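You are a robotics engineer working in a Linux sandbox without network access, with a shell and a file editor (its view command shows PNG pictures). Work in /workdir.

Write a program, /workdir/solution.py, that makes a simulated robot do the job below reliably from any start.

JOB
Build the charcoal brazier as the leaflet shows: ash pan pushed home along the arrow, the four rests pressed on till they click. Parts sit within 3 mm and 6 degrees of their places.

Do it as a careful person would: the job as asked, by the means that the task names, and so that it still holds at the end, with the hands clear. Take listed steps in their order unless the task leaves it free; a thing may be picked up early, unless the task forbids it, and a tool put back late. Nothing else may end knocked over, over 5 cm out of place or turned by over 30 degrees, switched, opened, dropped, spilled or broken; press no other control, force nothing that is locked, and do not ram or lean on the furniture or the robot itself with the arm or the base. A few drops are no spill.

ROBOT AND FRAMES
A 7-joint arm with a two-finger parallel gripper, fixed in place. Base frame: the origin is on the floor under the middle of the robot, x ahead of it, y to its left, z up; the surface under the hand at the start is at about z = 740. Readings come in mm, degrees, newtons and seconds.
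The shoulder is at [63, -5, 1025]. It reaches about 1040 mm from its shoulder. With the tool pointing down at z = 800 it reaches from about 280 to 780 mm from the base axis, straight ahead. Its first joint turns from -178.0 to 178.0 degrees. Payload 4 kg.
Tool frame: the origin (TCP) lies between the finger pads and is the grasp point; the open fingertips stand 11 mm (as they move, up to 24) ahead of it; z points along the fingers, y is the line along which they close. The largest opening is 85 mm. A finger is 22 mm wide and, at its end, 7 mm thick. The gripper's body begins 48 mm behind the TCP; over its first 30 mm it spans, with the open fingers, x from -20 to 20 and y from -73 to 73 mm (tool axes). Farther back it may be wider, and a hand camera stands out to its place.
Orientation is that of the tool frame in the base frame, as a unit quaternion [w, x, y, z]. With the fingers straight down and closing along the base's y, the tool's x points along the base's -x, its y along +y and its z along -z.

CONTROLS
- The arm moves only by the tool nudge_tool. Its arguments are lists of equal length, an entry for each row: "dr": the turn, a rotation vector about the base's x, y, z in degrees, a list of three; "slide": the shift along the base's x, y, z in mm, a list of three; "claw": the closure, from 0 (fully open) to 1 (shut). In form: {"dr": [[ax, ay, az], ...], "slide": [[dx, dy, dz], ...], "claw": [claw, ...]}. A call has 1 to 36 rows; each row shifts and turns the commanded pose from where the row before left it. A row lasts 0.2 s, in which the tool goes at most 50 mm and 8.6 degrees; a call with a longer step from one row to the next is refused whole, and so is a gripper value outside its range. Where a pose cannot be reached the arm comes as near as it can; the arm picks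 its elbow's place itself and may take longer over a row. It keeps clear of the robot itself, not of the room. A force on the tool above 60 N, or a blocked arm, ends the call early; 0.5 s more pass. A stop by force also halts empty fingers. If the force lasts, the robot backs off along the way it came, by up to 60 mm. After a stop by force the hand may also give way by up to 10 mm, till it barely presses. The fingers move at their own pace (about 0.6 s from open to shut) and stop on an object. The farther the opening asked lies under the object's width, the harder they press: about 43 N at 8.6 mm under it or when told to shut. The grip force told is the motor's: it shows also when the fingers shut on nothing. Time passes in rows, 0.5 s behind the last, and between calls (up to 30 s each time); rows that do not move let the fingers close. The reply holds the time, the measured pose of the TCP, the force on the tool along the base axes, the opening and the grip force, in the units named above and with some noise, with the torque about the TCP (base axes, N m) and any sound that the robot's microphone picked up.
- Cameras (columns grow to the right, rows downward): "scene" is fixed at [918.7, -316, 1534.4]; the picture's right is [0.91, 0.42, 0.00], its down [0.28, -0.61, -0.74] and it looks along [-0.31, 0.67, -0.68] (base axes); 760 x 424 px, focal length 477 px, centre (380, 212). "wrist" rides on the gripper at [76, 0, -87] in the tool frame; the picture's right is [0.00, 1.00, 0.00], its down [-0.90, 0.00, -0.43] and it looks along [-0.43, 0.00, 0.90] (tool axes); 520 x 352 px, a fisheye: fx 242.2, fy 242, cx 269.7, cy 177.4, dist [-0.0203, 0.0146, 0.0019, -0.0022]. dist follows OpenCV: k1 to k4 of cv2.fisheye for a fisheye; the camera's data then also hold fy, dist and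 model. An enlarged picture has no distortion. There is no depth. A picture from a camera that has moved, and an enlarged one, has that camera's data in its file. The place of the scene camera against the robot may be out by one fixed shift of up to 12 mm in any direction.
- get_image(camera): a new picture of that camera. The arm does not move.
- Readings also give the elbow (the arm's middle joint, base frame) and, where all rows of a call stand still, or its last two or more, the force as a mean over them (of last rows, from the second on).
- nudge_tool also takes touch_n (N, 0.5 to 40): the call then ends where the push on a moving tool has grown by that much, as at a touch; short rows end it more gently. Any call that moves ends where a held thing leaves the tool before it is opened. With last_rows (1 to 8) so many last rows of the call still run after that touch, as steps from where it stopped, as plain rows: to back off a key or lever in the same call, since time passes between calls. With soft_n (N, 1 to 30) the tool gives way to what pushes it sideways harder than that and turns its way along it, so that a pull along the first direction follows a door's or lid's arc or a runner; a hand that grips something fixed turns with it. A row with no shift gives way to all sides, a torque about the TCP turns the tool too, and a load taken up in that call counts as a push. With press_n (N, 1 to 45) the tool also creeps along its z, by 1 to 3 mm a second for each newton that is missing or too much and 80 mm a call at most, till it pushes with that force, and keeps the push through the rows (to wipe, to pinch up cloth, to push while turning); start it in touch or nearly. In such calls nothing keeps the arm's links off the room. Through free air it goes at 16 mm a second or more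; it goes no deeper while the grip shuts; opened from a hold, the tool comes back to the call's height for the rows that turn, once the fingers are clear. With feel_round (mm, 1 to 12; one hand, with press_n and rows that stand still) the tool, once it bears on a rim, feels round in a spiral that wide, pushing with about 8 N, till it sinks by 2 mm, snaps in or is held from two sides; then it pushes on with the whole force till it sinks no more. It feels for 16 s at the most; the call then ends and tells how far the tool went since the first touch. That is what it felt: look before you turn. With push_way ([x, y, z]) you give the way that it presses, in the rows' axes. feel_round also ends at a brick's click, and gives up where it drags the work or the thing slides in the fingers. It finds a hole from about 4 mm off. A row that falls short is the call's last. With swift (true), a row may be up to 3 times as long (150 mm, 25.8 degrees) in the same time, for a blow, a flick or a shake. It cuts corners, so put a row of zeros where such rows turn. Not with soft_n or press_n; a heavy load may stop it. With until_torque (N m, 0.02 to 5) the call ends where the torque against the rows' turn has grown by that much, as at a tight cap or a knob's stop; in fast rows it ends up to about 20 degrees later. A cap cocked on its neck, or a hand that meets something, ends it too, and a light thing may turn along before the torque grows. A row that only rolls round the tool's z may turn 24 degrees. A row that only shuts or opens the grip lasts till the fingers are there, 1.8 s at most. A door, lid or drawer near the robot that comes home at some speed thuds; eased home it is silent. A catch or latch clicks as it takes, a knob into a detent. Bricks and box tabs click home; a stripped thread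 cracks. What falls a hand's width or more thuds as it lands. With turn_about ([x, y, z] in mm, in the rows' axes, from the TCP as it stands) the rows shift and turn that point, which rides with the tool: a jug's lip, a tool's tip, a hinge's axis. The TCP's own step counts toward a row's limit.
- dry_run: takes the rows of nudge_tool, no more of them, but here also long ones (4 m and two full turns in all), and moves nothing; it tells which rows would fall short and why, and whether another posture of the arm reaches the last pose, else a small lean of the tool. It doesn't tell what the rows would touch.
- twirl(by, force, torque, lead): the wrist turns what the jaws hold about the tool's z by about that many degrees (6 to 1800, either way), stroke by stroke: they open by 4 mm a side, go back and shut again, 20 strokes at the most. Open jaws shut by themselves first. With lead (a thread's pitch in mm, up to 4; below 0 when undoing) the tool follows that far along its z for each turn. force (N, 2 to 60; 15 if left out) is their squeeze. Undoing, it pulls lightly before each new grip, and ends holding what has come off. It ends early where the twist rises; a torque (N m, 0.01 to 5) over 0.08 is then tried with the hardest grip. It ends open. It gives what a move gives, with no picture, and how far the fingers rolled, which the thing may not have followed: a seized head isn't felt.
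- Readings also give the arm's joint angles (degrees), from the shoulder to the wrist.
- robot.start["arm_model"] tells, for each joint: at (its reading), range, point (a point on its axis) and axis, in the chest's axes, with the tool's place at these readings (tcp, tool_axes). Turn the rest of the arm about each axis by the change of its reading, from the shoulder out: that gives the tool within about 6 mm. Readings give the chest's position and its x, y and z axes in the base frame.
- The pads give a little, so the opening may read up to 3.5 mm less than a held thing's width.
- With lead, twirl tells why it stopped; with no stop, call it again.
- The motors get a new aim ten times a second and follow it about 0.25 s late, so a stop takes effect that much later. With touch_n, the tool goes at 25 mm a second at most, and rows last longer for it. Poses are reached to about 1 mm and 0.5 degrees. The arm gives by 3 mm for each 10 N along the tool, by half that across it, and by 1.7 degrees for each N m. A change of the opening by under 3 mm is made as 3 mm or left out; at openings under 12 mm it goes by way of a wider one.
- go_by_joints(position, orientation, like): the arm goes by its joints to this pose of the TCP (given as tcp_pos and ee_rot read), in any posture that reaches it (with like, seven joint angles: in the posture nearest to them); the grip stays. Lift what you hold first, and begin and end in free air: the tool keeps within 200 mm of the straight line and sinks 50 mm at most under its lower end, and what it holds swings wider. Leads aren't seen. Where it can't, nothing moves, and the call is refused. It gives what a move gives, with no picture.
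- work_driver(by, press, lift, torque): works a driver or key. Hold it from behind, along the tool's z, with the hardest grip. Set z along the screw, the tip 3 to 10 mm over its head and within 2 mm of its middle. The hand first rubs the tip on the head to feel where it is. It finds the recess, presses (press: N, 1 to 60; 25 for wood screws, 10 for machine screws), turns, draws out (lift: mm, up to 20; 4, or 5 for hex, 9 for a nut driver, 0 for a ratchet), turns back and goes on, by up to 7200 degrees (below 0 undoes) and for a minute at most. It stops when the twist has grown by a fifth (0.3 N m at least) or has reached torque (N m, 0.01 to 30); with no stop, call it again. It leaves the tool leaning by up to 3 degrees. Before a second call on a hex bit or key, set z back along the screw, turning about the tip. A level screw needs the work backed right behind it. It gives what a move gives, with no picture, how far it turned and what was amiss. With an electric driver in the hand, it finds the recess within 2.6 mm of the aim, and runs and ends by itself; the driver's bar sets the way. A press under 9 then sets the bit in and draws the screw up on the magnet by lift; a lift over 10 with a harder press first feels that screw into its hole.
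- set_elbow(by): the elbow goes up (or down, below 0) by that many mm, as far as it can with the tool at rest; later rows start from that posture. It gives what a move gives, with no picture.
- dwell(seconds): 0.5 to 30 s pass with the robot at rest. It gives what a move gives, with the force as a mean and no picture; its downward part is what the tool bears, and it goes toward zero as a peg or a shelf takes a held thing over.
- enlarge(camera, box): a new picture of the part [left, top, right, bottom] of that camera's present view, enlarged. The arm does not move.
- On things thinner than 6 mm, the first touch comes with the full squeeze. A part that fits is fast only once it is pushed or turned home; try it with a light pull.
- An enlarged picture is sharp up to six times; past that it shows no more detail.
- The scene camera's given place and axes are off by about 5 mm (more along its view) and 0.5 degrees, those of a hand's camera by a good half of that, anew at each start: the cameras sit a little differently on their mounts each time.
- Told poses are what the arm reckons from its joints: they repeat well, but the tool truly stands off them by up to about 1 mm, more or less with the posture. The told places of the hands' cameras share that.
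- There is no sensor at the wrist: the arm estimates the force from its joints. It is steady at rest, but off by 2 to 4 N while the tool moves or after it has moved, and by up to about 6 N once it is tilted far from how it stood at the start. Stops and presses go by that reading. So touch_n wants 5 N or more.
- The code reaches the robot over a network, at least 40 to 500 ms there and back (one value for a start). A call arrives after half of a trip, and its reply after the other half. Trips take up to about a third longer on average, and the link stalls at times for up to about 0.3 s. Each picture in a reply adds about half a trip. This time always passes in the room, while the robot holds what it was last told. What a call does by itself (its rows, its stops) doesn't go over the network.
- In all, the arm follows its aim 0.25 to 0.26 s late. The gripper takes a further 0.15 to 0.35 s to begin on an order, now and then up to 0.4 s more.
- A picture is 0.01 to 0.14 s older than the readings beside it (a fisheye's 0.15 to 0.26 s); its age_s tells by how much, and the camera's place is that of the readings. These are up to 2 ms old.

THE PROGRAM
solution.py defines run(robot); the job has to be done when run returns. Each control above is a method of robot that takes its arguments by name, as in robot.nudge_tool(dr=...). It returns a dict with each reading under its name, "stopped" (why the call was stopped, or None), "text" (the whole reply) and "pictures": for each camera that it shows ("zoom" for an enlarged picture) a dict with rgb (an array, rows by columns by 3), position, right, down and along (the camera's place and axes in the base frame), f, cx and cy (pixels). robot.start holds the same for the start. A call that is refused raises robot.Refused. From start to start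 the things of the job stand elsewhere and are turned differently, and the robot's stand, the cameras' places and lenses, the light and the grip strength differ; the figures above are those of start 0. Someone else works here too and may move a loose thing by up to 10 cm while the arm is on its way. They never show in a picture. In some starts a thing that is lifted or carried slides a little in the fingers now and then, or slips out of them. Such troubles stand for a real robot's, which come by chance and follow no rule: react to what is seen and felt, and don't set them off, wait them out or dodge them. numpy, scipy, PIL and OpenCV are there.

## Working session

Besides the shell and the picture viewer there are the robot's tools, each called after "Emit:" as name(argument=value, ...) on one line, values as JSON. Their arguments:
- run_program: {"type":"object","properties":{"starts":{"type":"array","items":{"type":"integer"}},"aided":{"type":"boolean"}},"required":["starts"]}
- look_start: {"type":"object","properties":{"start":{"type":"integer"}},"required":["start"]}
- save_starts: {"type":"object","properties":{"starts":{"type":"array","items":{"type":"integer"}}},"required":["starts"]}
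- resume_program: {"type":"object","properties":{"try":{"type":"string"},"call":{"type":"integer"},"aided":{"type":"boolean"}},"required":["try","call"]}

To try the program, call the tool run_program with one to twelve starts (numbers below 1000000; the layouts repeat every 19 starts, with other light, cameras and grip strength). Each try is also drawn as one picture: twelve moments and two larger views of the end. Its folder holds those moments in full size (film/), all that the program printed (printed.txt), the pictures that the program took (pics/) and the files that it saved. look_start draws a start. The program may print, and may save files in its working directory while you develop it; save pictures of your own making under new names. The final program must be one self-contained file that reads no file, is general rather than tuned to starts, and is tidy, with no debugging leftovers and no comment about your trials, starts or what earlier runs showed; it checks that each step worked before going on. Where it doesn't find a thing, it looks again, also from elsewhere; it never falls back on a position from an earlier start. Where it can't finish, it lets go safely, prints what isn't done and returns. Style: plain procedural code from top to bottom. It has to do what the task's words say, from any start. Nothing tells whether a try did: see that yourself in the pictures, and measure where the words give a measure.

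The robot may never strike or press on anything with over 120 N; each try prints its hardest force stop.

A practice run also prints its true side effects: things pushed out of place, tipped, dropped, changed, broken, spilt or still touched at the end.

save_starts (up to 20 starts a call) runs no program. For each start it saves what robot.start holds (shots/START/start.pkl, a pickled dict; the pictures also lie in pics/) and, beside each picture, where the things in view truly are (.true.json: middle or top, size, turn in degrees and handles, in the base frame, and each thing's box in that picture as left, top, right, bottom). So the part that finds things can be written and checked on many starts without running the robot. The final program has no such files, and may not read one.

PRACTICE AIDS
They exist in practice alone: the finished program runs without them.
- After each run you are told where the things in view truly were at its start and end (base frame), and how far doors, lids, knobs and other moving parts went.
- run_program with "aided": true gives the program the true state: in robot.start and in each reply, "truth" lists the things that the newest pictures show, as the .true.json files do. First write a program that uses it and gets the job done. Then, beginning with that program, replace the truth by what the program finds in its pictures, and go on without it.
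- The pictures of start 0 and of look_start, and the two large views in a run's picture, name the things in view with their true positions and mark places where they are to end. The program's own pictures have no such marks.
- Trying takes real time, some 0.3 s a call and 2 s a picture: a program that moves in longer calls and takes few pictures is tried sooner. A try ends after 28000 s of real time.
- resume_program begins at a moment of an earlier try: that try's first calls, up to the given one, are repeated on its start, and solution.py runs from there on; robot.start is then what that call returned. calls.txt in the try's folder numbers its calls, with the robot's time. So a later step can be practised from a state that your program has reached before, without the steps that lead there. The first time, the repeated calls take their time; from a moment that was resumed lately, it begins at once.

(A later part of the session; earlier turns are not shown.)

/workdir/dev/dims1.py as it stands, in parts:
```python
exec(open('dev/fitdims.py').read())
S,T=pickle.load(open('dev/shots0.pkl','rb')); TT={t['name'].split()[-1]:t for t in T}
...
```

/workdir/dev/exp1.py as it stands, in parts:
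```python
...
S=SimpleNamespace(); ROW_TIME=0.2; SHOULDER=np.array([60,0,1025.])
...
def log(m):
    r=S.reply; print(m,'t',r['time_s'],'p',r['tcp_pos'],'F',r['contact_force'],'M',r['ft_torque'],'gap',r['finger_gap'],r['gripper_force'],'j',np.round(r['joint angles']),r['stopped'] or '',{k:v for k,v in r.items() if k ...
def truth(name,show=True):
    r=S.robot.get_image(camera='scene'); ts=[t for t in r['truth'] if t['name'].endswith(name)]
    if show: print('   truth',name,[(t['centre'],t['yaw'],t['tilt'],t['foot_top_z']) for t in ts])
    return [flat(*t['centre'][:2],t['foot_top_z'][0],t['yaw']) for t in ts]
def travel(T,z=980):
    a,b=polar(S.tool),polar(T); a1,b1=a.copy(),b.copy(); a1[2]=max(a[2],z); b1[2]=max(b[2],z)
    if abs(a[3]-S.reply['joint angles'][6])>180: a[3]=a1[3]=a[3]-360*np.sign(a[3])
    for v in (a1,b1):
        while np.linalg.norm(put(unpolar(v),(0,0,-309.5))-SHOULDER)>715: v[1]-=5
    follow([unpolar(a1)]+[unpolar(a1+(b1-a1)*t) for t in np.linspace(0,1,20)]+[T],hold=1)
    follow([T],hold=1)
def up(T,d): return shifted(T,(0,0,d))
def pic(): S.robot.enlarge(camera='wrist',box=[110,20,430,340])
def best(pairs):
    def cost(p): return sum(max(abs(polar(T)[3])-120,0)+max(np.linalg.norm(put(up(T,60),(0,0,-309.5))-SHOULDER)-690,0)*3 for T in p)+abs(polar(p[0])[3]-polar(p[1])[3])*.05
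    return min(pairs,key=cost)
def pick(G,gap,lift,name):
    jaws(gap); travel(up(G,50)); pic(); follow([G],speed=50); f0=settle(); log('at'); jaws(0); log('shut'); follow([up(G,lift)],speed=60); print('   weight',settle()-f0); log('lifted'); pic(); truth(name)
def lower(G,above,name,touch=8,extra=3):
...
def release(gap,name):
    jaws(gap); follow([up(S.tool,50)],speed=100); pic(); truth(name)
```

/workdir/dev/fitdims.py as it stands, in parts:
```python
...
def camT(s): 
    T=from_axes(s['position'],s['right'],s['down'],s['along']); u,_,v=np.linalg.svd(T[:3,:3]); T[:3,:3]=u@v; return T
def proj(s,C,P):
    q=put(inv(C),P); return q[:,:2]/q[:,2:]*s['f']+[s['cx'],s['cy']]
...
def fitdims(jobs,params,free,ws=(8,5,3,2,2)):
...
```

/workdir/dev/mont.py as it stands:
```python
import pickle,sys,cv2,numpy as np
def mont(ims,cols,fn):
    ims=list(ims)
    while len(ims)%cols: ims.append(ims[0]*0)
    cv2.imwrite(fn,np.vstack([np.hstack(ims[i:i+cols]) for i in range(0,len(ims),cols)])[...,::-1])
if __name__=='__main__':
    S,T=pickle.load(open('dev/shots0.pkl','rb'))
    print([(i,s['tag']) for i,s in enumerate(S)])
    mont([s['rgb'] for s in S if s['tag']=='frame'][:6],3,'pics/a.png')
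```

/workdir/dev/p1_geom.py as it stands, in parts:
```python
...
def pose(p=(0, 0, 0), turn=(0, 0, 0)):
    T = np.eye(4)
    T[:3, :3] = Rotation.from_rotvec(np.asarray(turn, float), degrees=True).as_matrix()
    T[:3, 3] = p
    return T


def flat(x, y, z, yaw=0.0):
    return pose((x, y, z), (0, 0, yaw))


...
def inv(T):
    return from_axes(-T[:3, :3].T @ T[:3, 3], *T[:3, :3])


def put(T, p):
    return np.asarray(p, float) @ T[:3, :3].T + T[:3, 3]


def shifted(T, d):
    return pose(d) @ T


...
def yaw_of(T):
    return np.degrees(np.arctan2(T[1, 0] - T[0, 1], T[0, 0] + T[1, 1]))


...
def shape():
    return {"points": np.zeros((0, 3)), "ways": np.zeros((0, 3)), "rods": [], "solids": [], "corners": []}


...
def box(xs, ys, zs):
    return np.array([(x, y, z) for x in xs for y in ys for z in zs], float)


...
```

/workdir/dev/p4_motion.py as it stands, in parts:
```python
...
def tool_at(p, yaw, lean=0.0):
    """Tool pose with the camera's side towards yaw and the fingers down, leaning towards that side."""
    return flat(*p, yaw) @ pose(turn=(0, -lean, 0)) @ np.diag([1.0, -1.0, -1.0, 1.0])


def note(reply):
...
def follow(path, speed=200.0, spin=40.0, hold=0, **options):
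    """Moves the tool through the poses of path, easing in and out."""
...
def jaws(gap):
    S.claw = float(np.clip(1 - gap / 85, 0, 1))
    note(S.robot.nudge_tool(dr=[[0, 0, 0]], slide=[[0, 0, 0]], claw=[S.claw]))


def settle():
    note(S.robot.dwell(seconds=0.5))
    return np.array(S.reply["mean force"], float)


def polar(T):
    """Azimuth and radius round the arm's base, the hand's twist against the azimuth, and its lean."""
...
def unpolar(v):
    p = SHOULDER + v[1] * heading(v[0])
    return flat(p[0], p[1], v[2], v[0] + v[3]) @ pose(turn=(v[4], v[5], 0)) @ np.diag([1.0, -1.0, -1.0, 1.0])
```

```bash
cd /workdir; grep -v '^at\|^shut' runs/007_start8/printed.txt | sed 's/\.0\([],]\)/\1/g; s/ j \[[^]]*\]//' | cut -c1-200
```

```text
   truth frame [([514, 303, 803], -40, 0, [740, 866])]
   truth wall [([228, 342, 793], -45, 2, [748, 838]), ([259, 373, 793], -45, 2, [748, 838]), ([287, 401, 793], -45, 2, [748, 838])]
   truth front [([200, 313, 793], -45, 2, [748, 838])]
   weight [-0.6 -0.1 -2.6]
lifted t 19.4 p [287.3, 401.6, 889.4] F [-0.2, -2.2, -2.8] M [0.42, 0.05, 0.13] gap 1.9 34.3  
   truth wall [([228, 342, 793], -45, 2, [748, 838]), ([259, 373, 793], -45, 2, [748, 838]), ([288, 401, 842], -45, 0, [796, 887])]
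above t 25.6 p [561.1, 359.9, 949.8] F [0.8, -1.9, -0.6] M [0.32, -0.04, 0.24] gap 1.9 33.7  
   truth wall [([228, 342, 793], -45, 2, [748, 838]), ([259, 373, 793], -45, 2, [748, 838]), ([562, 360, 902], -40, 1, [857, 948])]
down t 31.1 p [563.5, 360.6, 850.5] F [-3.6, -1.3, 5.4] M [0.11, 0.05, 0.28] gap 1.9 34.0  
   dz 0.5 [-3.6 -1.3  5.5]
   truth wall [([228, 342, 793], -45, 2, [748, 838]), ([259, 373, 793], -45, 2, [748, 838]), ([564, 360, 803], -40, 0, [758, 848])]
   truth frame [([514, 303, 803], -40, 0, [740, 866])]
   weight [-0.6  1.1 -2.8]
lifted t 52.4 p [259.9, 373.7, 890.1] F [0.1, -0.2, -2.2] M [0.18, 0, 0.11] gap 1.9 34.2  
   truth wall [([228, 342, 793], -45, 2, [748, 838]), ([260, 374, 843], -45, 0, [798, 889]), ([564, 360, 803], -40, 0, [758, 848])]
above t 59.1 p [571.5, 255.6, 949.8] F [-0.9, -1.7, -1.6] M [0.28, -0.2, 0.11] gap 1.9 34.4  
   truth wall [([228, 342, 793], -45, 2, [748, 838]), ([571, 255, 903], -130, 0, [858, 948]), ([564, 360, 803], -40, 0, [758, 848])]
down t 64.4 p [571.8, 254.9, 850] F [-0.9, -1.2, 5.1] M [0.05, -0.04, 0] gap 1.9 34.1  
   dz 0.0 [-0.9 -1.3  5.1]
   truth wall [([228, 342, 793], -45, 2, [748, 838]), ([571, 255, 803], -130, 0, [758, 848]), ([564, 360, 803], -40, 0, [758, 848])]
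   truth frame [([514, 303, 803], -40, 0, [740, 866])]
   weight [-0.8  0.5 -2.7]
lifted t 83.7 p [227.2, 341.2, 889.7] F [0.7, -1.1, -1.8] M [0.21, -0.16, 0.11] gap 1.9 34.4  
   truth wall [([227, 340, 843], -45, 1, [797, 889]), ([571, 255, 803], -130, 0, [758, 848]), ([564, 360, 803], -40, 0, [758, 848])]
above t 90.5 p [456.1, 351.3, 950.3] F [0, -1, -1.5] M [0.1, -0.09, 0.06] gap 1.9 33.8  
   truth wall [([456, 351, 903], -130, 0, [858, 949]), ([571, 255, 803], -130, 0, [758, 848]), ([564, 360, 803], -40, 0, [758, 848])]
down t 96.1 p [456.6, 351.8, 855.6] F [2.1, -0.8, -0.5] M [0.01, -0.01, 0.11] gap 1.9 34.7 stopped in row 21: the force on the tool changed by as much as was asked; the commanded pose now lies on the 
   dz 5.600000000000023 [ 1.5 -0.8 -0.2]
   truth wall [([456, 351, 803], -130, 0, [758, 848]), ([571, 255, 803], -130, 0, [758, 848]), ([564, 360, 803], -40, 0, [758, 848])]
   truth frame [([514, 303, 803], -40, 0, [740, 866])]
   weight [ 0.   2.2 -2.1]
lifted t 115.0 p [198.6, 312.4, 890.5] F [0.4, 0.8, -2.1] M [-0.14, 0.08, -0.01] gap 1.9 34.1  
   truth front [([198, 312, 844], -45, 0, [799, 889])]
above t 121.3 p [465.7, 245.5, 949.9] F [1, -1.1, -1.2] M [0.15, 0.05, 0.08] gap 1.9 34.3  
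   truth front [([465, 246, 904], -40, 0, [858, 949])]
down t 126.9 p [466.4, 245, 849.4] F [0.5, -1.2, 0.2] M [0.13, 0.14, 0.08] gap 1.9 34.0 stopped in row 21: the force on the tool changed by as much as was asked; the commanded pose now lies on the row
   dz -0.6000000000000227 [ 0.5 -1.2  0.2]
   truth front [([466, 246, 803], -40, 0, [758, 848])]
   truth frame [([514, 303, 803], -40, 0, [740, 866])]
   truth pan [([545, 66, 757], -42, 0, [740, 775])]
   weight [-0.3 -1.8 -0.1]
lifted t 148.5 p [500, 15.8, 831.4] F [-0.5, -2.2, -0.4] M [0.24, -0.2, 0.23] gap 23.7 39.7  
   truth pan [([544, 65, 790], -42, 26, [740, 839])]
front t 156.1 p [357.1, 115.8, 793.3] F [-0.1, -1.2, -0.7] M [0.2, -0.09, 0.28] gap 23.7 39.8  
   truth pan [([404, 172, 782], -40, 2, [761, 803])]
pushed t 158.6 p [369.4, 131.1, 792.6] F [-0.9, -1.8, -2.1] M [0.23, -0.13, 0.07] gap 23.7 39.9 stopped in row 7: the force on the tool changed by as much as was asked; the commanded pose now lies on 
[  -0.3 -224.6   52.6]
   truth pan [([417, 187, 782], -40, 3, [760, 804])]
   truth pan [([410, 190, 779], -43, 19, [737, 822])]
   truth frame [([514, 303, 803], -40, 0, [740, 866])]
   truth bowl [([378, 576, 775], 38, 0, [740, 810])]
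   weight [ 0.7 -0.6  0.1]
lifted t 182.8 p [310.4, 522.9, 895.2] F [0.6, -2.2, -0.4] M [0.27, 0.04, 0.09] gap 0.0 28.1  
   truth bowl [([364, 647, 775], 39, 0, [740, 810])]
above t 189.3 p [448.1, 358.3, 954.5] F [-1, -2.3, -0.2] M [0.34, -0.26, 0.11] gap 0.0 28.5  
   truth bowl [([364, 647, 775], 39, 0, [740, 810])]
down t 193.8 p [448.7, 359.1, 871.6] F [-1.2, -1.5, 0.7] M [0.2, -0.27, 0.09] gap 0.0 28.1  
   dz -3.3999999999999773 [-1.5 -1.3  0.7]
   truth bowl [([364, 647, 775], 39, 0, [740, 810])]
   truth grate [([606, -47, 756], -61, 0, [740, 772])]
   weight [ 0.9  1.1 -1.1]
lifted t 213.6 p [605.7, -47.4, 821.1] F [0.4, -1.2, -0.9] M [0.14, 0.15, 0.12] gap 0.0 32.4  
   truth grate [([605, -47, 756], -59, 0, [740, 772])]
above t 220.5 p [514.4, 302.8, 914.9] F [-0.3, -1.7, 0.6] M [0.21, -0.14, 0.3] gap 0.0 31.8  
   truth grate [([605, -47, 756], -59, 0, [740, 772])]
down t 225.0 p [514, 302.9, 830.9] F [0.8, -1.2, 2.1] M [0.17, -0.06, 0.11] gap 0.0 32.0  
   dz -4.100000000000023 [ 0.8 -1.2  2.1]
   truth grate [([605, -47, 756], -59, 0, [740, 772])]
   truth rest [([450, 463, 755], -36, 0, [740, 771]), ([434, 193, 753], -50, 87, [735, 771]), ([113, 537, 755], 126, 0, [740, 771]), ([647, -150, 755], 141, 0, [740, 771])]
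   weight [ 0.1 -1.  -2.1]
lifted t 245.3 p [450.2, 461.7, 846.4] F [0.6, -2, -2.1] M [0.32, 0.01, 0.23] gap 25.9 39.8  
   truth rest [([451, 462, 835], -36, 0, [820, 851]), ([434, 193, 753], -50, 87, [735, 771]), ([113, 537, 755], 126, 0, [740, 771]), ([647, -150, 755], 141, 0, [740, 771])]
above t 251.5 p [620.3, 312.7, 906.6] F [0.6, -0.2, 0.3] M [0.07, 0.09, 0.11] gap 25.9 39.5  
   truth rest [([621, 313, 895], -56, 0, [880, 911]), ([434, 193, 753], -50, 87, [735, 771]), ([113, 537, 755], 126, 0, [740, 771]), ([647, -150, 755], 141, 0, [740, 771])]
down t 254.4 p [619.5, 311.7, 878.4] F [-4.8, -5, 17.8] M [0.24, -0.16, 0.15] gap 25.9 39.9  {'heard': 'snap'}
   dz 1.3999999999999773 [-5.8 -5.3 18.4]
   truth rest [([620, 312, 868], -56, 0, [852, 883]), ([434, 193, 753], -50, 87, [735, 771]), ([113, 537, 755], 126, 0, [740, 771]), ([647, -150, 755], 141, 0, [740, 771])]
   weight [-1.  1. -7.]
lifted t 272.6 p [437.6, 191.1, 823.3] F [1.7, -1.7, -0.4] M [0.19, 0.21, 0.22] gap 0.0 30.8  {'stops so far': '1, the hardest at 68 N'}
   truth rest [([620, 312, 868], -56, 0, [852, 883]), ([421, 205, 753], -46, 87, [735, 771]), ([113, 537, 755], 126, 0, [740, 771]), ([647, -150, 755], 141, 0, [740, 771])]
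above t 278.9 p [504.7, 408.8, 906.8] F [1.4, 0.1, -1.7] M [0.01, -0.01, 0.07] gap 0.0 30.8  {'stops so far': '1, the hardest at 68 N'}
   truth rest [([620, 312, 868], -56, 0, [852, 883]), ([421, 205, 753], -46, 87, [735, 771]), ([113, 537, 755], 126, 0, [740, 771]), ([647, -150, 755], 141, 0, [740, 771])]
down t 282.0 p [505, 409.3, 889.6] F [-0.3, -3.2, 3.5] M [0.37, -0.11, 0.19] gap 0.0 30.2 stopped in row 9: the force on the tool changed by as much as was asked; the commanded pose now lies on the ro
   dz 12.600000000000023 [-0.3 -1.9  3.4]
   truth rest [([620, 312, 868], -56, 0, [852, 883]), ([421, 205, 753], -46, 87, [735, 771]), ([113, 537, 755], 126, 0, [740, 771]), ([647, -150, 755], 141, 0, [740, 771])]
   weight [ 0.1  0.3 -1.2]
lifted t 300.7 p [113.1, 537.1, 846.4] F [-0.6, -2.3, -1.1] M [0.37, -0.21, 0.16] gap 25.9 40.1  {'stops so far': '1, the hardest at 68 N'}
   truth rest [([620, 312, 868], -56, 0, [852, 883]), ([421, 205, 753], -46, 87, [735, 771]), ([113, 536, 835], 125, 0, [819, 851]), ([647, -150, 755], 141, 0, [740, 771])]
above t 308.6 p [523.6, 197.7, 907.2] F [0.8, -1.5, -1] M [0.2, -0.19, 0.08] gap 25.9 40.0  {'stops so far': '1, the hardest at 68 N'}
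   truth rest [([620, 312, 868], -56, 0, [852, 883]), ([421, 205, 753], -46, 87, [735, 771]), ([523, 198, 896], 65, 0, [880, 911]), ([647, -150, 755], 141, 0, [740, 771])]
down t 311.6 p [524.4, 198, 876.7] F [-5.1, -5.2, 20.2] M [0.45, -0.27, 0.2] gap 25.9 39.8  {'heard': 'snap', 'stops so far': '1, the hardest at 68 N'}
   dz -0.2999999999999545 [-5.  -5.2 20.5]
   truth rest [([620, 312, 868], -56, 0, [852, 883]), ([421, 205, 753], -46, 87, [735, 771]), ([523, 198, 868], 64, 0, [852, 883]), ([647, -150, 755], 141, 0, [740, 771])]
   weight [-0.2  1.5 -2.2]
lifted t 331.8 p [647, -149.8, 847.2] F [0.8, -0.6, -1.6] M [0.04, -0.02, 0.12] gap 25.6 39.4  {'stops so far': '1, the hardest at 68 N'}
   truth rest [([620, 312, 868], -56, 0, [852, 883]), ([421, 205, 753], -46, 87, [735, 771]), ([523, 198, 868], 64, 0, [852, 883]), ([648, -150, 836], 141, 0, [821, 852])]
above t 339.7 p [408.5, 293.6, 906.9] F [0.7, -1.2, -1.7] M [0.24, 0.06, 0.18] gap 25.3 39.8  {'stops so far': '1, the hardest at 68 N'}
   truth rest [([620, 312, 868], -56, 0, [852, 883]), ([421, 205, 753], -46, 87, [735, 771]), ([523, 198, 868], 64, 0, [852, 883]), ([409, 294, 896], -160, 0, [881, 912])]
down t 342.6 p [408.1, 293.8, 877.9] F [-4.6, -6.6, 26] M [0.1, 0.24, 0.07] gap 25.3 40.1  {'heard': 'snap', 'stops so far': '1, the hardest at 68 N'}
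   dz 0.8999999999999773 [-4.5 -6.5 26.2]
   truth rest [([620, 312, 868], -56, 0, [852, 883]), ([421, 205, 753], -46, 87, [735, 771]), ([523, 198, 868], 64, 0, [852, 883]), ([409, 294, 868], -160, 0, [852, 883])]
   truth griddle [([801, 14, 760], 145, 0, [740, 780])]
   weight [ 0.3 -0.5 -4.1]
lifted t 361.9 p [730, 84.4, 836.7] F [0.3, -1.2, -3.8] M [0.34, 0.17, 0.21] gap 6.1 39.3  {'stops so far': '1, the hardest at 68 N'}
   truth griddle [([797, 17, 805], 145, 9, [770, 840])]
above t 369.0 p [451, 378.7, 938.6] F [0.4, -1.2, -3.8] M [0.42, 0.09, 0.12] gap 6.1 39.2  {'stops so far': '1, the hardest at 68 N'}
   truth griddle [([511, 304, 908], 139, 7, [875, 942])]
down t 371.1 p [450.8, 378.7, 925.5] F [-0.3, -2.9, -1] M [0.36, -0.21, -0.09] gap 6.1 39.2 stopped in row 5: the force on the tool changed by as much as was asked; the commanded pose now lies on the 
   dz 16.5 [-0.1 -3.1 -0. ]
   truth griddle [([512, 305, 894], 139, 0, [874, 914])]
```

```bash
cd /workdir
grep -A1 -n '^at' runs/007_start8/printed.txt | sed -n '13,21p' | cut -c1-190; ls runs/007_start8/pics | grep zoom.png | tr '\n' ' '; python3 - <<'E'
import cv2,glob,sys
sys.path.insert(0,'dev')
from mont import mont
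fs=sorted(glob.glob('runs/007_start8/pics/*zoom.png'))
mont([cv2.resize(cv2.imread(fs[i])[...,::-1],(390,390),interpolation=cv2.INTER_AREA) for i in (0,1,2,14,17,18,19,20,23,29,44,45)],4,'pics/a.png')
E
```

```text
49:at t 143.7 p [500.0, 15.7, 771.7] F [0.0, -0.7, -0.2] M [0.17, -0.16, 0.21] gap 44.8 0.0 j [ 18.  44.  41. 122. -81.  45. -49.]  
50-shut t 145.5 p [500.0, 15.7, 771.9] F [0.0, -0.3, 0.9] M [0.07, -0.04, 0.15] gap 23.7 39.9 j [ 18.  44.  41. 122. -81.  45. -49.]  
--
62:at t 178.3 p [310.1, 523.6, 816.9] F [0.0, -1.6, -0.5] M [0.2, 0.0, 0.13] gap 25.6 0.1 j [ 43.  58. -46.  73.  42.  66.  36.]  
63-shut t 179.6 p [310.1, 523.6, 816.9] F [0.1, -1.7, -0.6] M [0.21, 0.01, 0.13] gap 0.0 27.9 j [ 43.  58. -46.  73.  42.  66.  36.]  
--
73:at t 209.5 p [605.8, -47.1, 773.0] F [-0.3, -2.7, 0.3] M [0.35, -0.13, 0.2] gap 34.9 0.0 j [ -9.  50.  -6.  84.   6.  47. -61.]  
74-shut t 211.0 p [605.8, -47.0, 773.0] F [-0.7, -2.6, 0.4] M [0.42, -0.14, 0.21] gap 16.0 39.8 j [ -9.  50.  -6.  84.   6.  47. -61.]  
--
010_zoom.png 017_zoom.png 023_zoom.png 030_zoom.png 037_zoom.png 044_zoom.png 050_zoom.png 057_zoom.png 064_zoom.png 071_zoom.png 077_zoom.png 084_zoom.png 091_zoom.png 098_zoom.png 103_zoom.png 110_zoom.png 118_zoom.png 125_zoom.png 129_zoom.png 143_zoom.png 149_zoom.png 154_zoom.png 160_zoom.png 166_zoom.png 173_zoom.png 178_zoom.png 184_zoom.png 190_zoom.png 197_zoom.png 202_zoom.png 208_zoom.png 213_zoom.png 219_zoom.png 224_zoom.png 230_zoom.png 235_zoom.png 241_zoom.png 246_zoom.png 252_zoom.png 257_zoom.png 263_zoom.png 268_zoom.png 274_zoom.png 280_zoom.png 286_zoom.png 291_zoom.png 297_zoom.png 
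```

View /workdir/pics/a.png

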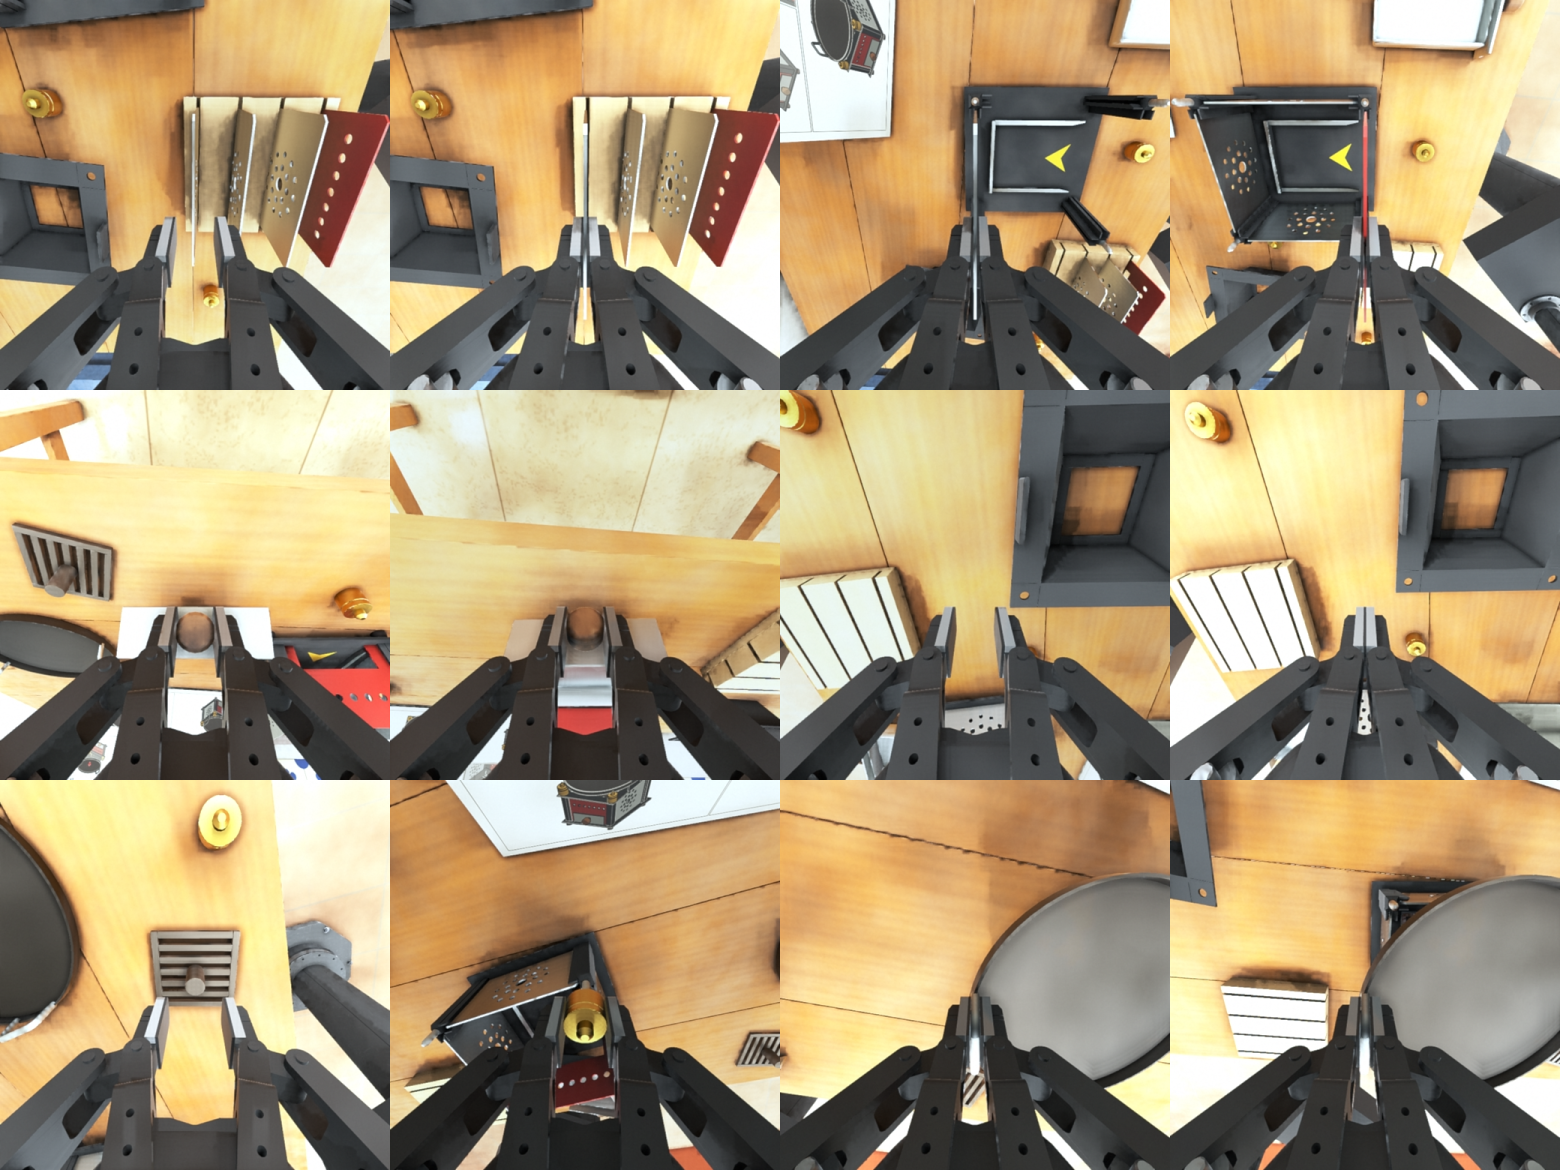

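```bash
cd /workdir
sed -i 's/^    r=S.reply; print(m.*/    r=S.reply; print(m,r["tcp_pos"],"F",r["contact_force"],"M",r["ft_torque"],"gap",r["finger_gap"],(r["stopped"] or "")[:70],r.get("heard",""))/' dev/exp1.py
python3 - <<'E'
s=open('/workdir/dev/exp1.py').read()
s=s.replace("follow([up(G,lift)],speed=60); print(","follow([up(G,lift)],speed=60); print('   ',S.reply['stopped']); print(")
open('/workdir/dev/exp1.py','w').write(s)
E
cat > dev/exp2b.py <<'E'
def run(robot):
    S.robot=robot; S.claw=0; note(robot.start)
    F=truth('frame')[0]
    a,b=best([(F@flat(0,0,0,k)@tool_at(p,y),)*2 for k in(0,90,180,270) for p,y in (((75,71,105),0),((75,71,105),180),((71,75,105),90),((71,75,105),-90))])
    g=inv(F)@a; print(g)
    jaws(45); travel(up(a,50)); follow([a],speed=50); f0=settle(); jaws(0); log('shut'); truth('frame')
    F2=shifted(F,(-50,-20,0))
    follow([F2@g],speed=30); log('dragged'); print(F2[:3,3],yaw_of(F2)); truth('frame')
    F2=F2@flat(0,0,0,35)
    follow([F2@flat(0,0,0,-k)@g for k in (28,21,14,7,0)],speed=30,spin=15); log('turned'); print(F2[:3,3],yaw_of(F2)); truth('frame')
    follow([up(F2@g,15)],speed=30); log('lift'); print(settle()-f0); truth('frame'); pic()
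    follow([up(F2@g,40)],speed=30); log('lift'); print(settle()-f0); truth('frame')
    follow([F2@g],speed=30); release(45,'frame')
    P=truth('pan')[0]
    a,b=best([(P@tool_at((43*s,-15,30),y,l),)*2 for s in (-1,1) for y,l in ((-90,-15),(90,15))])
    pick(a,25,60,'pan'); follow([up(a,5)],speed=50); follow([a],speed=20); release(25,'pan')
    P=truth('griddle')[0]
    a,b=best([(P@flat(0,0,0,k)@pose((96.5,u*15,38),(0,6,0))@tool_at((0,0,0),y),)*2 for y in(90,-90) for k in (0,180) for u in (-1,1)])
    pick(a,30,50,'griddle'); follow([up(a,5)],speed=50); follow([a],speed=20); release(25,'griddle')
    P=truth('bowl')[0]
    a,b=best([(P@flat(0,0,0,k)@tool_at((86,0,77.5),y),)*2 for y in(90,-90) for k in (0,180)])
    pick(a,25,60,'bowl'); follow([up(a,5)],speed=50); follow([a],speed=20); release(25,'bowl')
    out=[]
    travel(tool_at((450,0,1000),0))
    for gap in (85,45,26,16,0):
        jaws(gap); settle(); out.append((S.gap,S.tool,robot.enlarge(camera='wrist',box=[110,32,430,352])['pictures']['zoom']))
        c=robot.start['pictures']['scene']; q=S.tool[:3,3]+[0,0,70]-c['position']; u=c['cx']+c['f']*(q@c['right'])/(q@c['along']); v=c['cy']+c['f']*(q@c['down'])/(q@c['along'])
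        if gap in(85,0): out.append((S.gap,S.tool,robot.enlarge(camera='scene',box=[max(u-80,0),max(v-70,0),u+80,v+70])['pictures']['zoom']))
    pickle.dump(out,open('grip.pkl','wb'))
E
cat dev/p1_geom.py dev/p4_motion.py dev/exp1.py dev/exp2b.py > solution.py
```

```text
(no output)
```

Emit:
run_program(starts=[4], aided=true)

```text
start 4: the program ran to its end; ended at 135 s after 97 calls; force stops 0; side effects: none; picture: runs/008_start4/film.png
truly, at the start (base frame, mm): brazier frame middle [540.0, 381.0, 803.0], turned 49.0 degrees; brazier front middle [200.0, 384.0, 793.0], turned -45.0 degrees; brazier wall middle [228.0, 412.0, 793.0], turned -45.0 degrees; brazier wall middle [259.0, 443.0, 793.0], turned -45.0 degrees; brazier wall middle [287.0, 472.0, 793.0], turned -45.0 degrees; ash pan middle [427.0, 224.0, 757.0], turned 137.0 degrees; fire bowl middle [469.0, 655.0, 775.0], turned -115.0 degrees; fire grate middle [547.0, 86.0, 756.0], turned -1.0 degrees; round griddle middle [776.0, 133.0, 760.0], turned -137.0 degrees; griddle rest middle [362.0, 302.0, 755.0], turned -127.0 degrees; griddle rest middle [131.0, 476.0, 755.0], turned -144.0 degrees; griddle rest middle [71.0, 662.0, 755.0], turned 82.0 degrees; griddle rest middle [716.0, -37.0, 755.0], turned 88.0 degrees
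truly, at the end (base frame, mm): brazier frame middle [483.0, 367.0, 803.0], turned 86.0 degrees; brazier front middle [200.0, 384.0, 793.0], turned -45.0 degrees; brazier wall middle [228.0, 412.0, 793.0], turned -45.0 degrees; brazier wall middle [259.0, 443.0, 793.0], turned -45.0 degrees; brazier wall middle [287.0, 472.0, 793.0], turned -45.0 degrees; ash pan middle [413.0, 199.0, 757.0], turned 137.0 degrees; fire bowl middle [469.0, 655.0, 775.0], turned -115.0 degrees; fire grate middle [547.0, 86.0, 756.0], turned -1.0 degrees; round griddle middle [777.0, 134.0, 760.0], turned -137.0 degrees; griddle rest middle [361.0, 296.0, 755.0], turned -138.0 degrees; griddle rest middle [131.0, 476.0, 755.0], turned -144.0 degrees; griddle rest middle [71.0, 662.0, 755.0], turned 82.0 degrees; griddle rest middle [716.0, -37.0, 755.0], turned 88.0 degrees
   truth frame [([540.0, 381.0, 803.0], 49.0, 0, [740.0, 866.0])]
[[  0.   1.   0. -71.]
 [  1.  -0.   0.  75.]
 [  0.   0.  -1. 105.]
 [  0.   0.   0.   1.]]
shut [436.4, 376.0, 845.4] F [1.5, -1.0, 1.5] M [-0.13, 0.62, 0.01] gap 20.0  
   truth frame [([540.0, 381.0, 803.0], 49.0, 0, [740.0, 866.0])]
dragged [391.1, 357.3, 845.6] F [6.5, 1.9, 1.1] M [0.03, 0.27, 0.46] gap 20.3  
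[490. 361. 740.] 49.00000000000001
   truth frame [([494.0, 366.0, 803.0], 51.0, 0, [740.0, 866.0])]
turned [401.9, 298.9, 845.6] F [-3.7, 1.8, 3.1] M [0.08, 0.41, -0.39] gap 21.2  
[490. 361. 740.] 83.99999999999999
   truth frame [([493.0, 348.0, 803.0], 75.0, 0, [740.0, 866.0])]
lift [410.0, 294.9, 855.0] F [0.8, -4.0, -7.5] M [-0.24, 0.49, -0.55] gap 21.2  
[-1.1 -3.8 -8.3]
   truth frame [([498.0, 347.0, 808.0], 77.0, 3, [739.0, 877.0])]
lift [407.4, 299.9, 887.6] F [2.4, -1.9, -11.0] M [-0.42, 0.62, -0.25] gap 20.3  
[  0.7  -0.9 -11.5]
   truth frame [([481.0, 362.0, 824.0], 84.0, 15, [738.0, 911.0])]
   truth frame [([483.0, 367.0, 803.0], 86.0, 0, [740.0, 866.0])]
   truth pan [([413.0, 199.0, 757.0], 137.0, 0, [740.0, 775.0])]
at [454.5, 180.8, 770.1] F [1.2, -1.3, 3.0] M [0.1, 0.29, -0.07] gap 24.9  
shut [454.7, 180.6, 770.5] F [0.6, -0.3, 5.7] M [0.31, 0.13, -0.14] gap 2.9  
    None
   weight [ 0.2  0.3 -5.1]
lifted [454.5, 180.5, 829.0] F [1.3, -0.9, -2.1] M [0.2, 0.27, -0.14] gap 2.9  
   truth pan [([413.0, 199.0, 816.0], 137.0, 0, [798.0, 834.0])]
   truth pan [([413.0, 199.0, 757.0], 137.0, 0, [740.0, 775.0])]
   truth griddle [([776.0, 133.0, 760.0], -137.0, 0, [740.0, 780.0])]
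at [695.9, 78.6, 777.8] F [0.7, -2.0, 1.0] M [0.24, 0.29, 0.11] gap 29.9  
shut [695.7, 78.3, 777.6] F [0.5, -1.9, 0.7] M [0.21, 0.25, -0.06] gap 6.1  
    None
   weight [ 0.6  1.3 -4.4]
lifted [695.5, 78.5, 827.4] F [1.2, -0.6, -3.4] M [-0.12, 0.46, 0.01] gap 6.1  
   truth griddle [([777.0, 134.0, 808.0], -137.0, 1, [785.0, 831.0])]
   truth griddle [([777.0, 134.0, 760.0], -137.0, 0, [740.0, 780.0])]
   truth bowl [([469.0, 655.0, 775.0], -115.0, 0, [740.0, 810.0])]
at [431.8, 577.4, 817.4] F [0.4, -1.3, 0.5] M [0.2, 0.08, -0.12] gap 24.9  
shut [431.8, 577.2, 817.4] F [0.3, -1.7, 0.7] M [0.19, 0.07, -0.1] gap 4.1  
    None
   weight [ 1.3 -0.1 -3.8]
lifted [432.4, 576.7, 877.5] F [1.8, -1.3, -3.3] M [-0.01, 0.47, 0.03] gap 4.1  
   truth bowl [([469.0, 654.0, 834.0], -115.0, 1, [797.0, 870.0])]
   truth bowl [([469.0, 655.0, 775.0], -115.0, 0, [740.0, 810.0])]
```

```bash
cd /workdir; sed 's/\.0\([],]\)/\1/g' runs/008_start4/printed.txt | head -24| cut -c1-200
```

```text
   truth frame [([540, 381, 803], 49, 0, [740, 866])]
[[  0.   1.   0. -71.]
 [  1.  -0.   0.  75.]
 [  0.   0.  -1. 105.]
 [  0.   0.   0.   1.]]
shut [436.4, 376, 845.4] F [1.5, -1, 1.5] M [-0.13, 0.62, 0.01] gap 20.0  
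   truth frame [([540, 381, 803], 49, 0, [740, 866])]
dragged [391.1, 357.3, 845.6] F [6.5, 1.9, 1.1] M [0.03, 0.27, 0.46] gap 20.3  
[490. 361. 740.] 49.00000000000001
   truth frame [([494, 366, 803], 51, 0, [740, 866])]
turned [401.9, 298.9, 845.6] F [-3.7, 1.8, 3.1] M [0.08, 0.41, -0.39] gap 21.2  
[490. 361. 740.] 83.99999999999999
   truth frame [([493, 348, 803], 75, 0, [740, 866])]
lift [410, 294.9, 855] F [0.8, -4, -7.5] M [-0.24, 0.49, -0.55] gap 21.2  
[-1.1 -3.8 -8.3]
   truth frame [([498, 347, 808], 77, 3, [739, 877])]
lift [407.4, 299.9, 887.6] F [2.4, -1.9, -11] M [-0.42, 0.62, -0.25] gap 20.3  
[  0.7  -0.9 -11.5]
   truth frame [([481, 362, 824], 84, 15, [738, 911])]
   truth frame [([483, 367, 803], 86, 0, [740, 866])]
   truth pan [([413, 199, 757], 137, 0, [740, 775])]
at [454.5, 180.8, 770.1] F [1.2, -1.3, 3] M [0.1, 0.29, -0.07] gap 24.9  
shut [454.7, 180.6, 770.5] F [0.6, -0.3, 5.7] M [0.31, 0.13, -0.14] gap 2.9  
    None
```

```bash
cd /workdir
cp runs/008_start4/grip.pkl dev/; cat > dev/grip.py <<'E'
exec(open('dev/fitdims.py').read())
G=pickle.load(open('dev/grip.pkl','rb'))
def hand(gap):
    g=gap/2; tip=24-13*(gap/85)**2.2; out=[]
    for s in (-1,1):
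        out.append(box((-11,11),(s*g,s*(g+7)),(tip-38,tip)))
        out.append(np.vstack([box((-11,11),(s*(g+7),),(tip-20,)),box((-13.5,13.5),(s*(g+2),s*(g+18)),(tip-38,tip-52))]))
        out.append(np.vstack([box((-19.5,19.5),(s*(g+2),s*(g+14)),(tip-44,)),box((-19.5,19.5),(s*6,s*19),(-85,))]))
        out.append(np.vstack([box((-13.5,13.5),(s*(g+12),s*(g+24)),(tip-48,)),box((-13.5,13.5),(s*(52+gap*.12),s*(65+gap*.1)),(-72-gap*.12,-84-gap*.12))]))
    out.append(box((-30,30),(-42,42),(-75,-140)))
    out.append(box((62,98),(-22,22),(-80,-118)))
    return out
ims=[]
for gap,T,z in G:
    im=z['rgb'].copy(); C=inv(T)@camT(z)
    for c in hand(gap)[:None if im.shape[1]>600 else -1]:
        if (put(inv(C),c)[:,2]<3).any(): continue
        h=cv2.convexHull(proj(z,C,c).astype(np.int32)); cv2.polylines(im,[h],True,(0,255,0),1)
    ims.append(cv2.resize(im[:,120:640] if im.shape[1]>600 else im,(520,520 if im.shape[1]<600 else 424)))
ims=[np.vstack([i,np.zeros((520-len(i),520,3),np.uint8)]) for i in ims]
mont([ims[i] for i in (0,1,3,5,6,2)],3,'pics/a.png')
E
python3 dev/grip.py
```

```text
(no output)
```

View /workdir/pics/a.png

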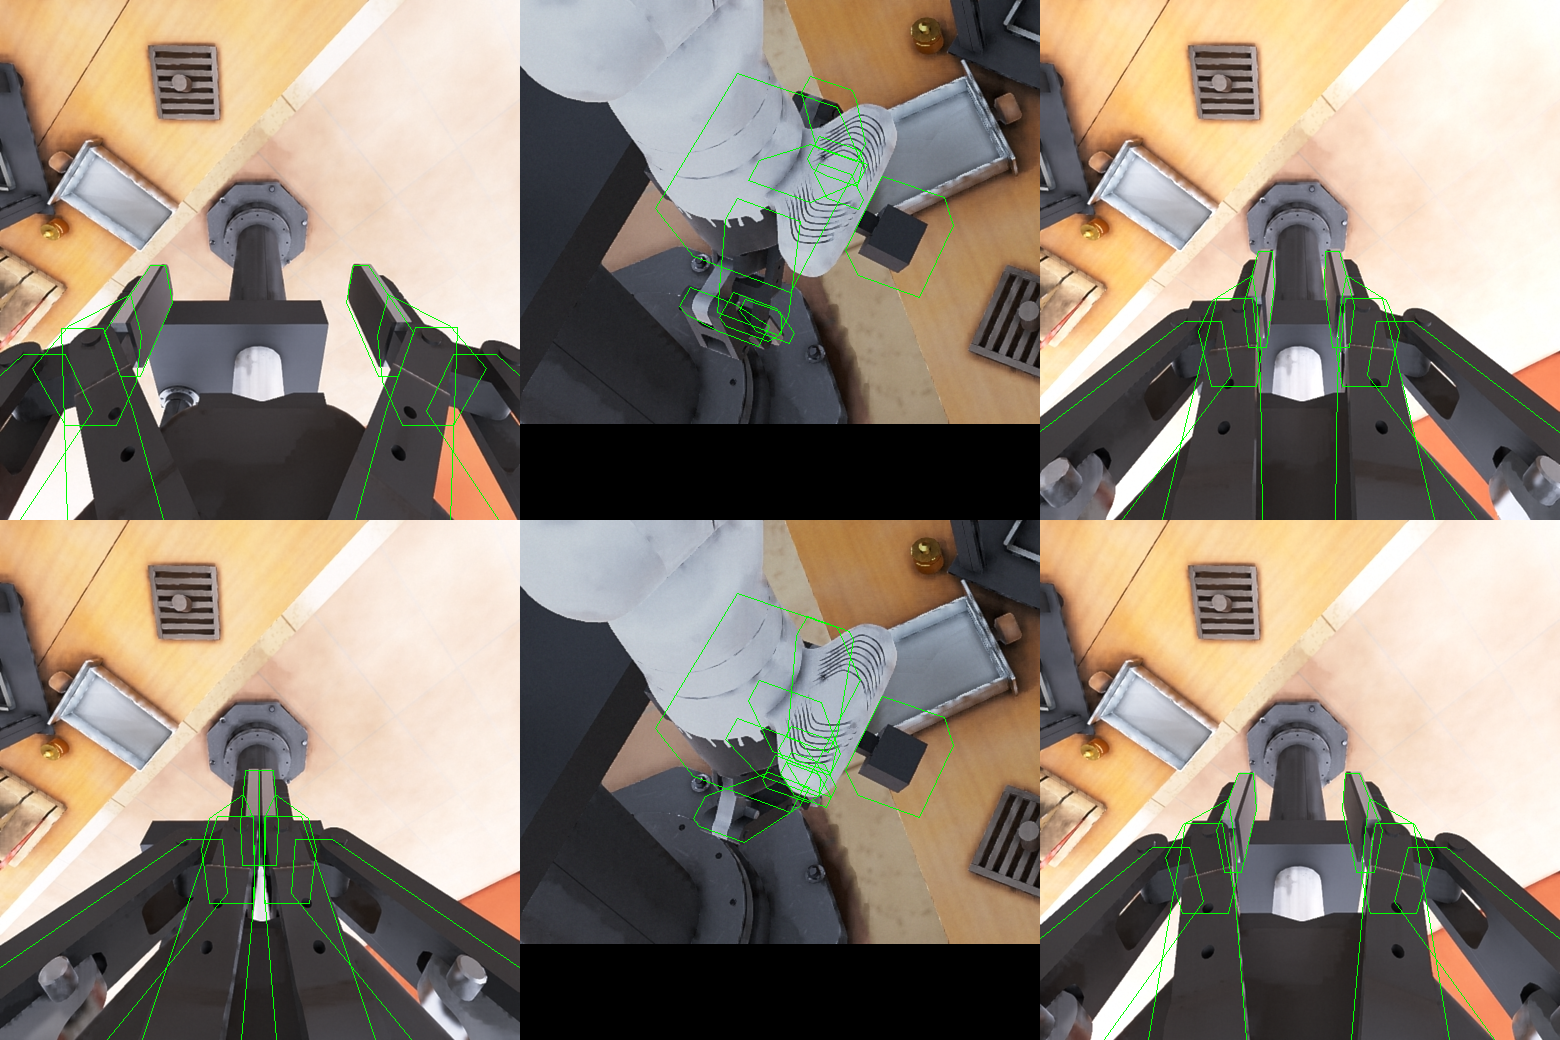

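```bash
cd /workdir
cat > dev/exp3b.py <<'E'
def run(robot):
    S.robot=robot; S.claw=1; note(robot.start)
    a=polar(S.tool); psi=90*np.sign(S.reply['joint angles'][6]); out=[]
    azs=[-50,-5,40,85]
    if a[0]>17: azs=azs[::-1]
    for az in azs:
        a=polar(S.tool)
        if abs(a[3]-S.reply['joint angles'][6])>180: a[3]-=360*np.sign(a[3])
        b=np.array([az-3.5*np.sign(psi),520,1120,psi,0,-25])
        follow([unpolar(a+(b-a)*t) for t in np.linspace(0,1,12)],speed=240,hold=2)
        r=robot.enlarge(camera='wrist',box=[80,0,460,352]); z=r['pictures']['zoom']; z['tool']=S.tool; z['gap']=S.gap; z['truth']=r.get('truth'); out.append(z)
        print(np.round(polar(S.tool)-b),S.reply['stopped'],z['f'])
    pickle.dump(out,open('survey.pkl','wb'))
E
cat dev/p1_geom.py dev/p4_motion.py dev/exp1.py dev/exp3b.py > solution.py
```

```text
(no output)
```

Emit:
run_program(starts=[19,24], aided=true)

```text
start 19: the program ran to its end; ended at 15 s after 8 calls; force stops 0; side effects: none; picture: runs/009_start19/film.png
truly, at the start (base frame, mm): brazier frame middle [604.0, 405.0, 803.0], turned -129.0 degrees; brazier front middle [235.0, 419.0, 793.0], turned -45.0 degrees; brazier wall middle [264.0, 448.0, 793.0], turned -45.0 degrees; brazier wall middle [295.0, 479.0, 793.0], turned -45.0 degrees; brazier wall middle [323.0, 507.0, 793.0], turned -45.0 degrees; ash pan middle [436.0, 265.0, 757.0], turned -163.0 degrees; fire bowl middle [486.0, 707.0, 775.0], turned 108.0 degrees; fire grate middle [675.0, 39.0, 756.0], turned 53.0 degrees; round griddle middle [760.0, 220.0, 760.0], turned -64.0 degrees; griddle rest middle [278.0, 682.0, 755.0], turned 168.0 degrees; griddle rest middle [228.0, 644.0, 755.0], turned -14.0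 degrees; griddle rest middle [434.0, 497.0, 755.0], turned -117.0 degrees; griddle rest middle [558.0, 94.0, 755.0], turned 9.0 degrees
truly, at the end (base frame, mm): brazier frame middle [604.0, 405.0, 803.0], turned -129.0 degrees; brazier front middle [235.0, 419.0, 793.0], turned -45.0 degrees; brazier wall middle [264.0, 448.0, 793.0], turned -45.0 degrees; brazier wall middle [295.0, 479.0, 793.0], turned -45.0 degrees; brazier wall middle [323.0, 507.0, 793.0], turned -45.0 degrees; ash pan middle [436.0, 265.0, 757.0], turned -163.0 degrees; fire bowl middle [486.0, 707.0, 775.0], turned 108.0 degrees; fire grate middle [675.0, 39.0, 756.0], turned 53.0 degrees; round griddle middle [760.0, 220.0, 760.0], turned -64.0 degrees; griddle rest middle [278.0, 682.0, 755.0], turned 168.0 degrees; griddle rest middle [228.0, 644.0, 755.0], turned -14.0 degrees; griddle rest middle [434.0, 497.0, 755.0], turned -117.0 degrees; griddle rest middle [558.0, 94.0, 755.0], turned 9.0 degrees
[ 0.  0. -0.  0.  0.  0.] None 190.6
[ 0.  0.  0. -0. -0. -0.] None 190.6
[-0.  0. -0.  0. -0.  0.] None 190.6
[-0. -0.  0. -0.  0.  0.] None 190.6

start 24: the program ran to its end; ended at 15 s after 8 calls; force stops 0; side effects: none; picture: runs/009_start24/film.png
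truly, at the start (base frame, mm): brazier frame middle [665.0, 15.0, 803.0], turned -101.0 degrees; brazier front middle [413.0, 280.0, 793.0], turned -90.0 degrees; brazier wall middle [453.0, 280.0, 793.0], turned -90.0 degrees; brazier wall middle [497.0, 280.0, 793.0], turned -90.0 degrees; brazier wall middle [537.0, 280.0, 793.0], turned -90.0 degrees; ash pan middle [459.0, -98.0, 757.0], turned -15.0 degrees; fire bowl middle [839.0, 336.0, 775.0], turned -178.0 degrees; fire grate middle [469.0, -302.0, 756.0], turned -87.0 degrees; round griddle middle [650.0, -367.0, 760.0], turned -169.0 degrees; griddle rest middle [427.0, 446.0, 755.0], turned 102.0 degrees; griddle rest middle [495.0, 474.0, 755.0], turned 152.0 degrees; griddle rest middle [633.0, 197.0, 755.0], turned -49.0 degrees; griddle rest middle [408.0, -434.0, 755.0], turned 88.0 degrees
truly, at the end (base frame, mm): brazier frame middle [665.0, 15.0, 803.0], turned -101.0 degrees; brazier front middle [413.0, 280.0, 793.0], turned -90.0 degrees; brazier wall middle [453.0, 280.0, 793.0], turned -90.0 degrees; brazier wall middle [497.0, 280.0, 793.0], turned -90.0 degrees; brazier wall middle [537.0, 280.0, 793.0], turned -90.0 degrees; ash pan middle [459.0, -98.0, 757.0], turned -15.0 degrees; fire bowl middle [839.0, 336.0, 775.0], turned -178.0 degrees; fire grate middle [469.0, -302.0, 756.0], turned -87.0 degrees; round griddle middle [650.0, -367.0, 760.0], turned -169.0 degrees; griddle rest middle [427.0, 446.0, 755.0], turned 102.0 degrees; griddle rest middle [495.0, 474.0, 755.0], turned 152.0 degrees; griddle rest middle [633.0, 197.0, 755.0], turned -49.0 degrees; griddle rest middle [408.0, -434.0, 755.0], turned 88.0 degrees
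[ 0.  0. -0.  0.  0.  0.] None 190.6
[-0.  0.  0. -0. -0. -0.] None 190.6
[-0. -1. -0.  0. -0.  0.] None 190.6
[ 0. -0.  0. -0.  0.  0.] None 190.6
```

```bash
cd /workdir; python3 - <<'E'
import pickle,glob,sys,cv2
sys.path.insert(0,'dev')
from mont import mont
ims=[]
for f in sorted(glob.glob('runs/*/survey.pkl')):
    ims+=[cv2.resize(z['rgb'],(390,390),interpolation=cv2.INTER_AREA) for z in pickle.load(open(f,'rb'))]
mont(ims,4,'pics/a.png')
E
```

```text
(no output)
```

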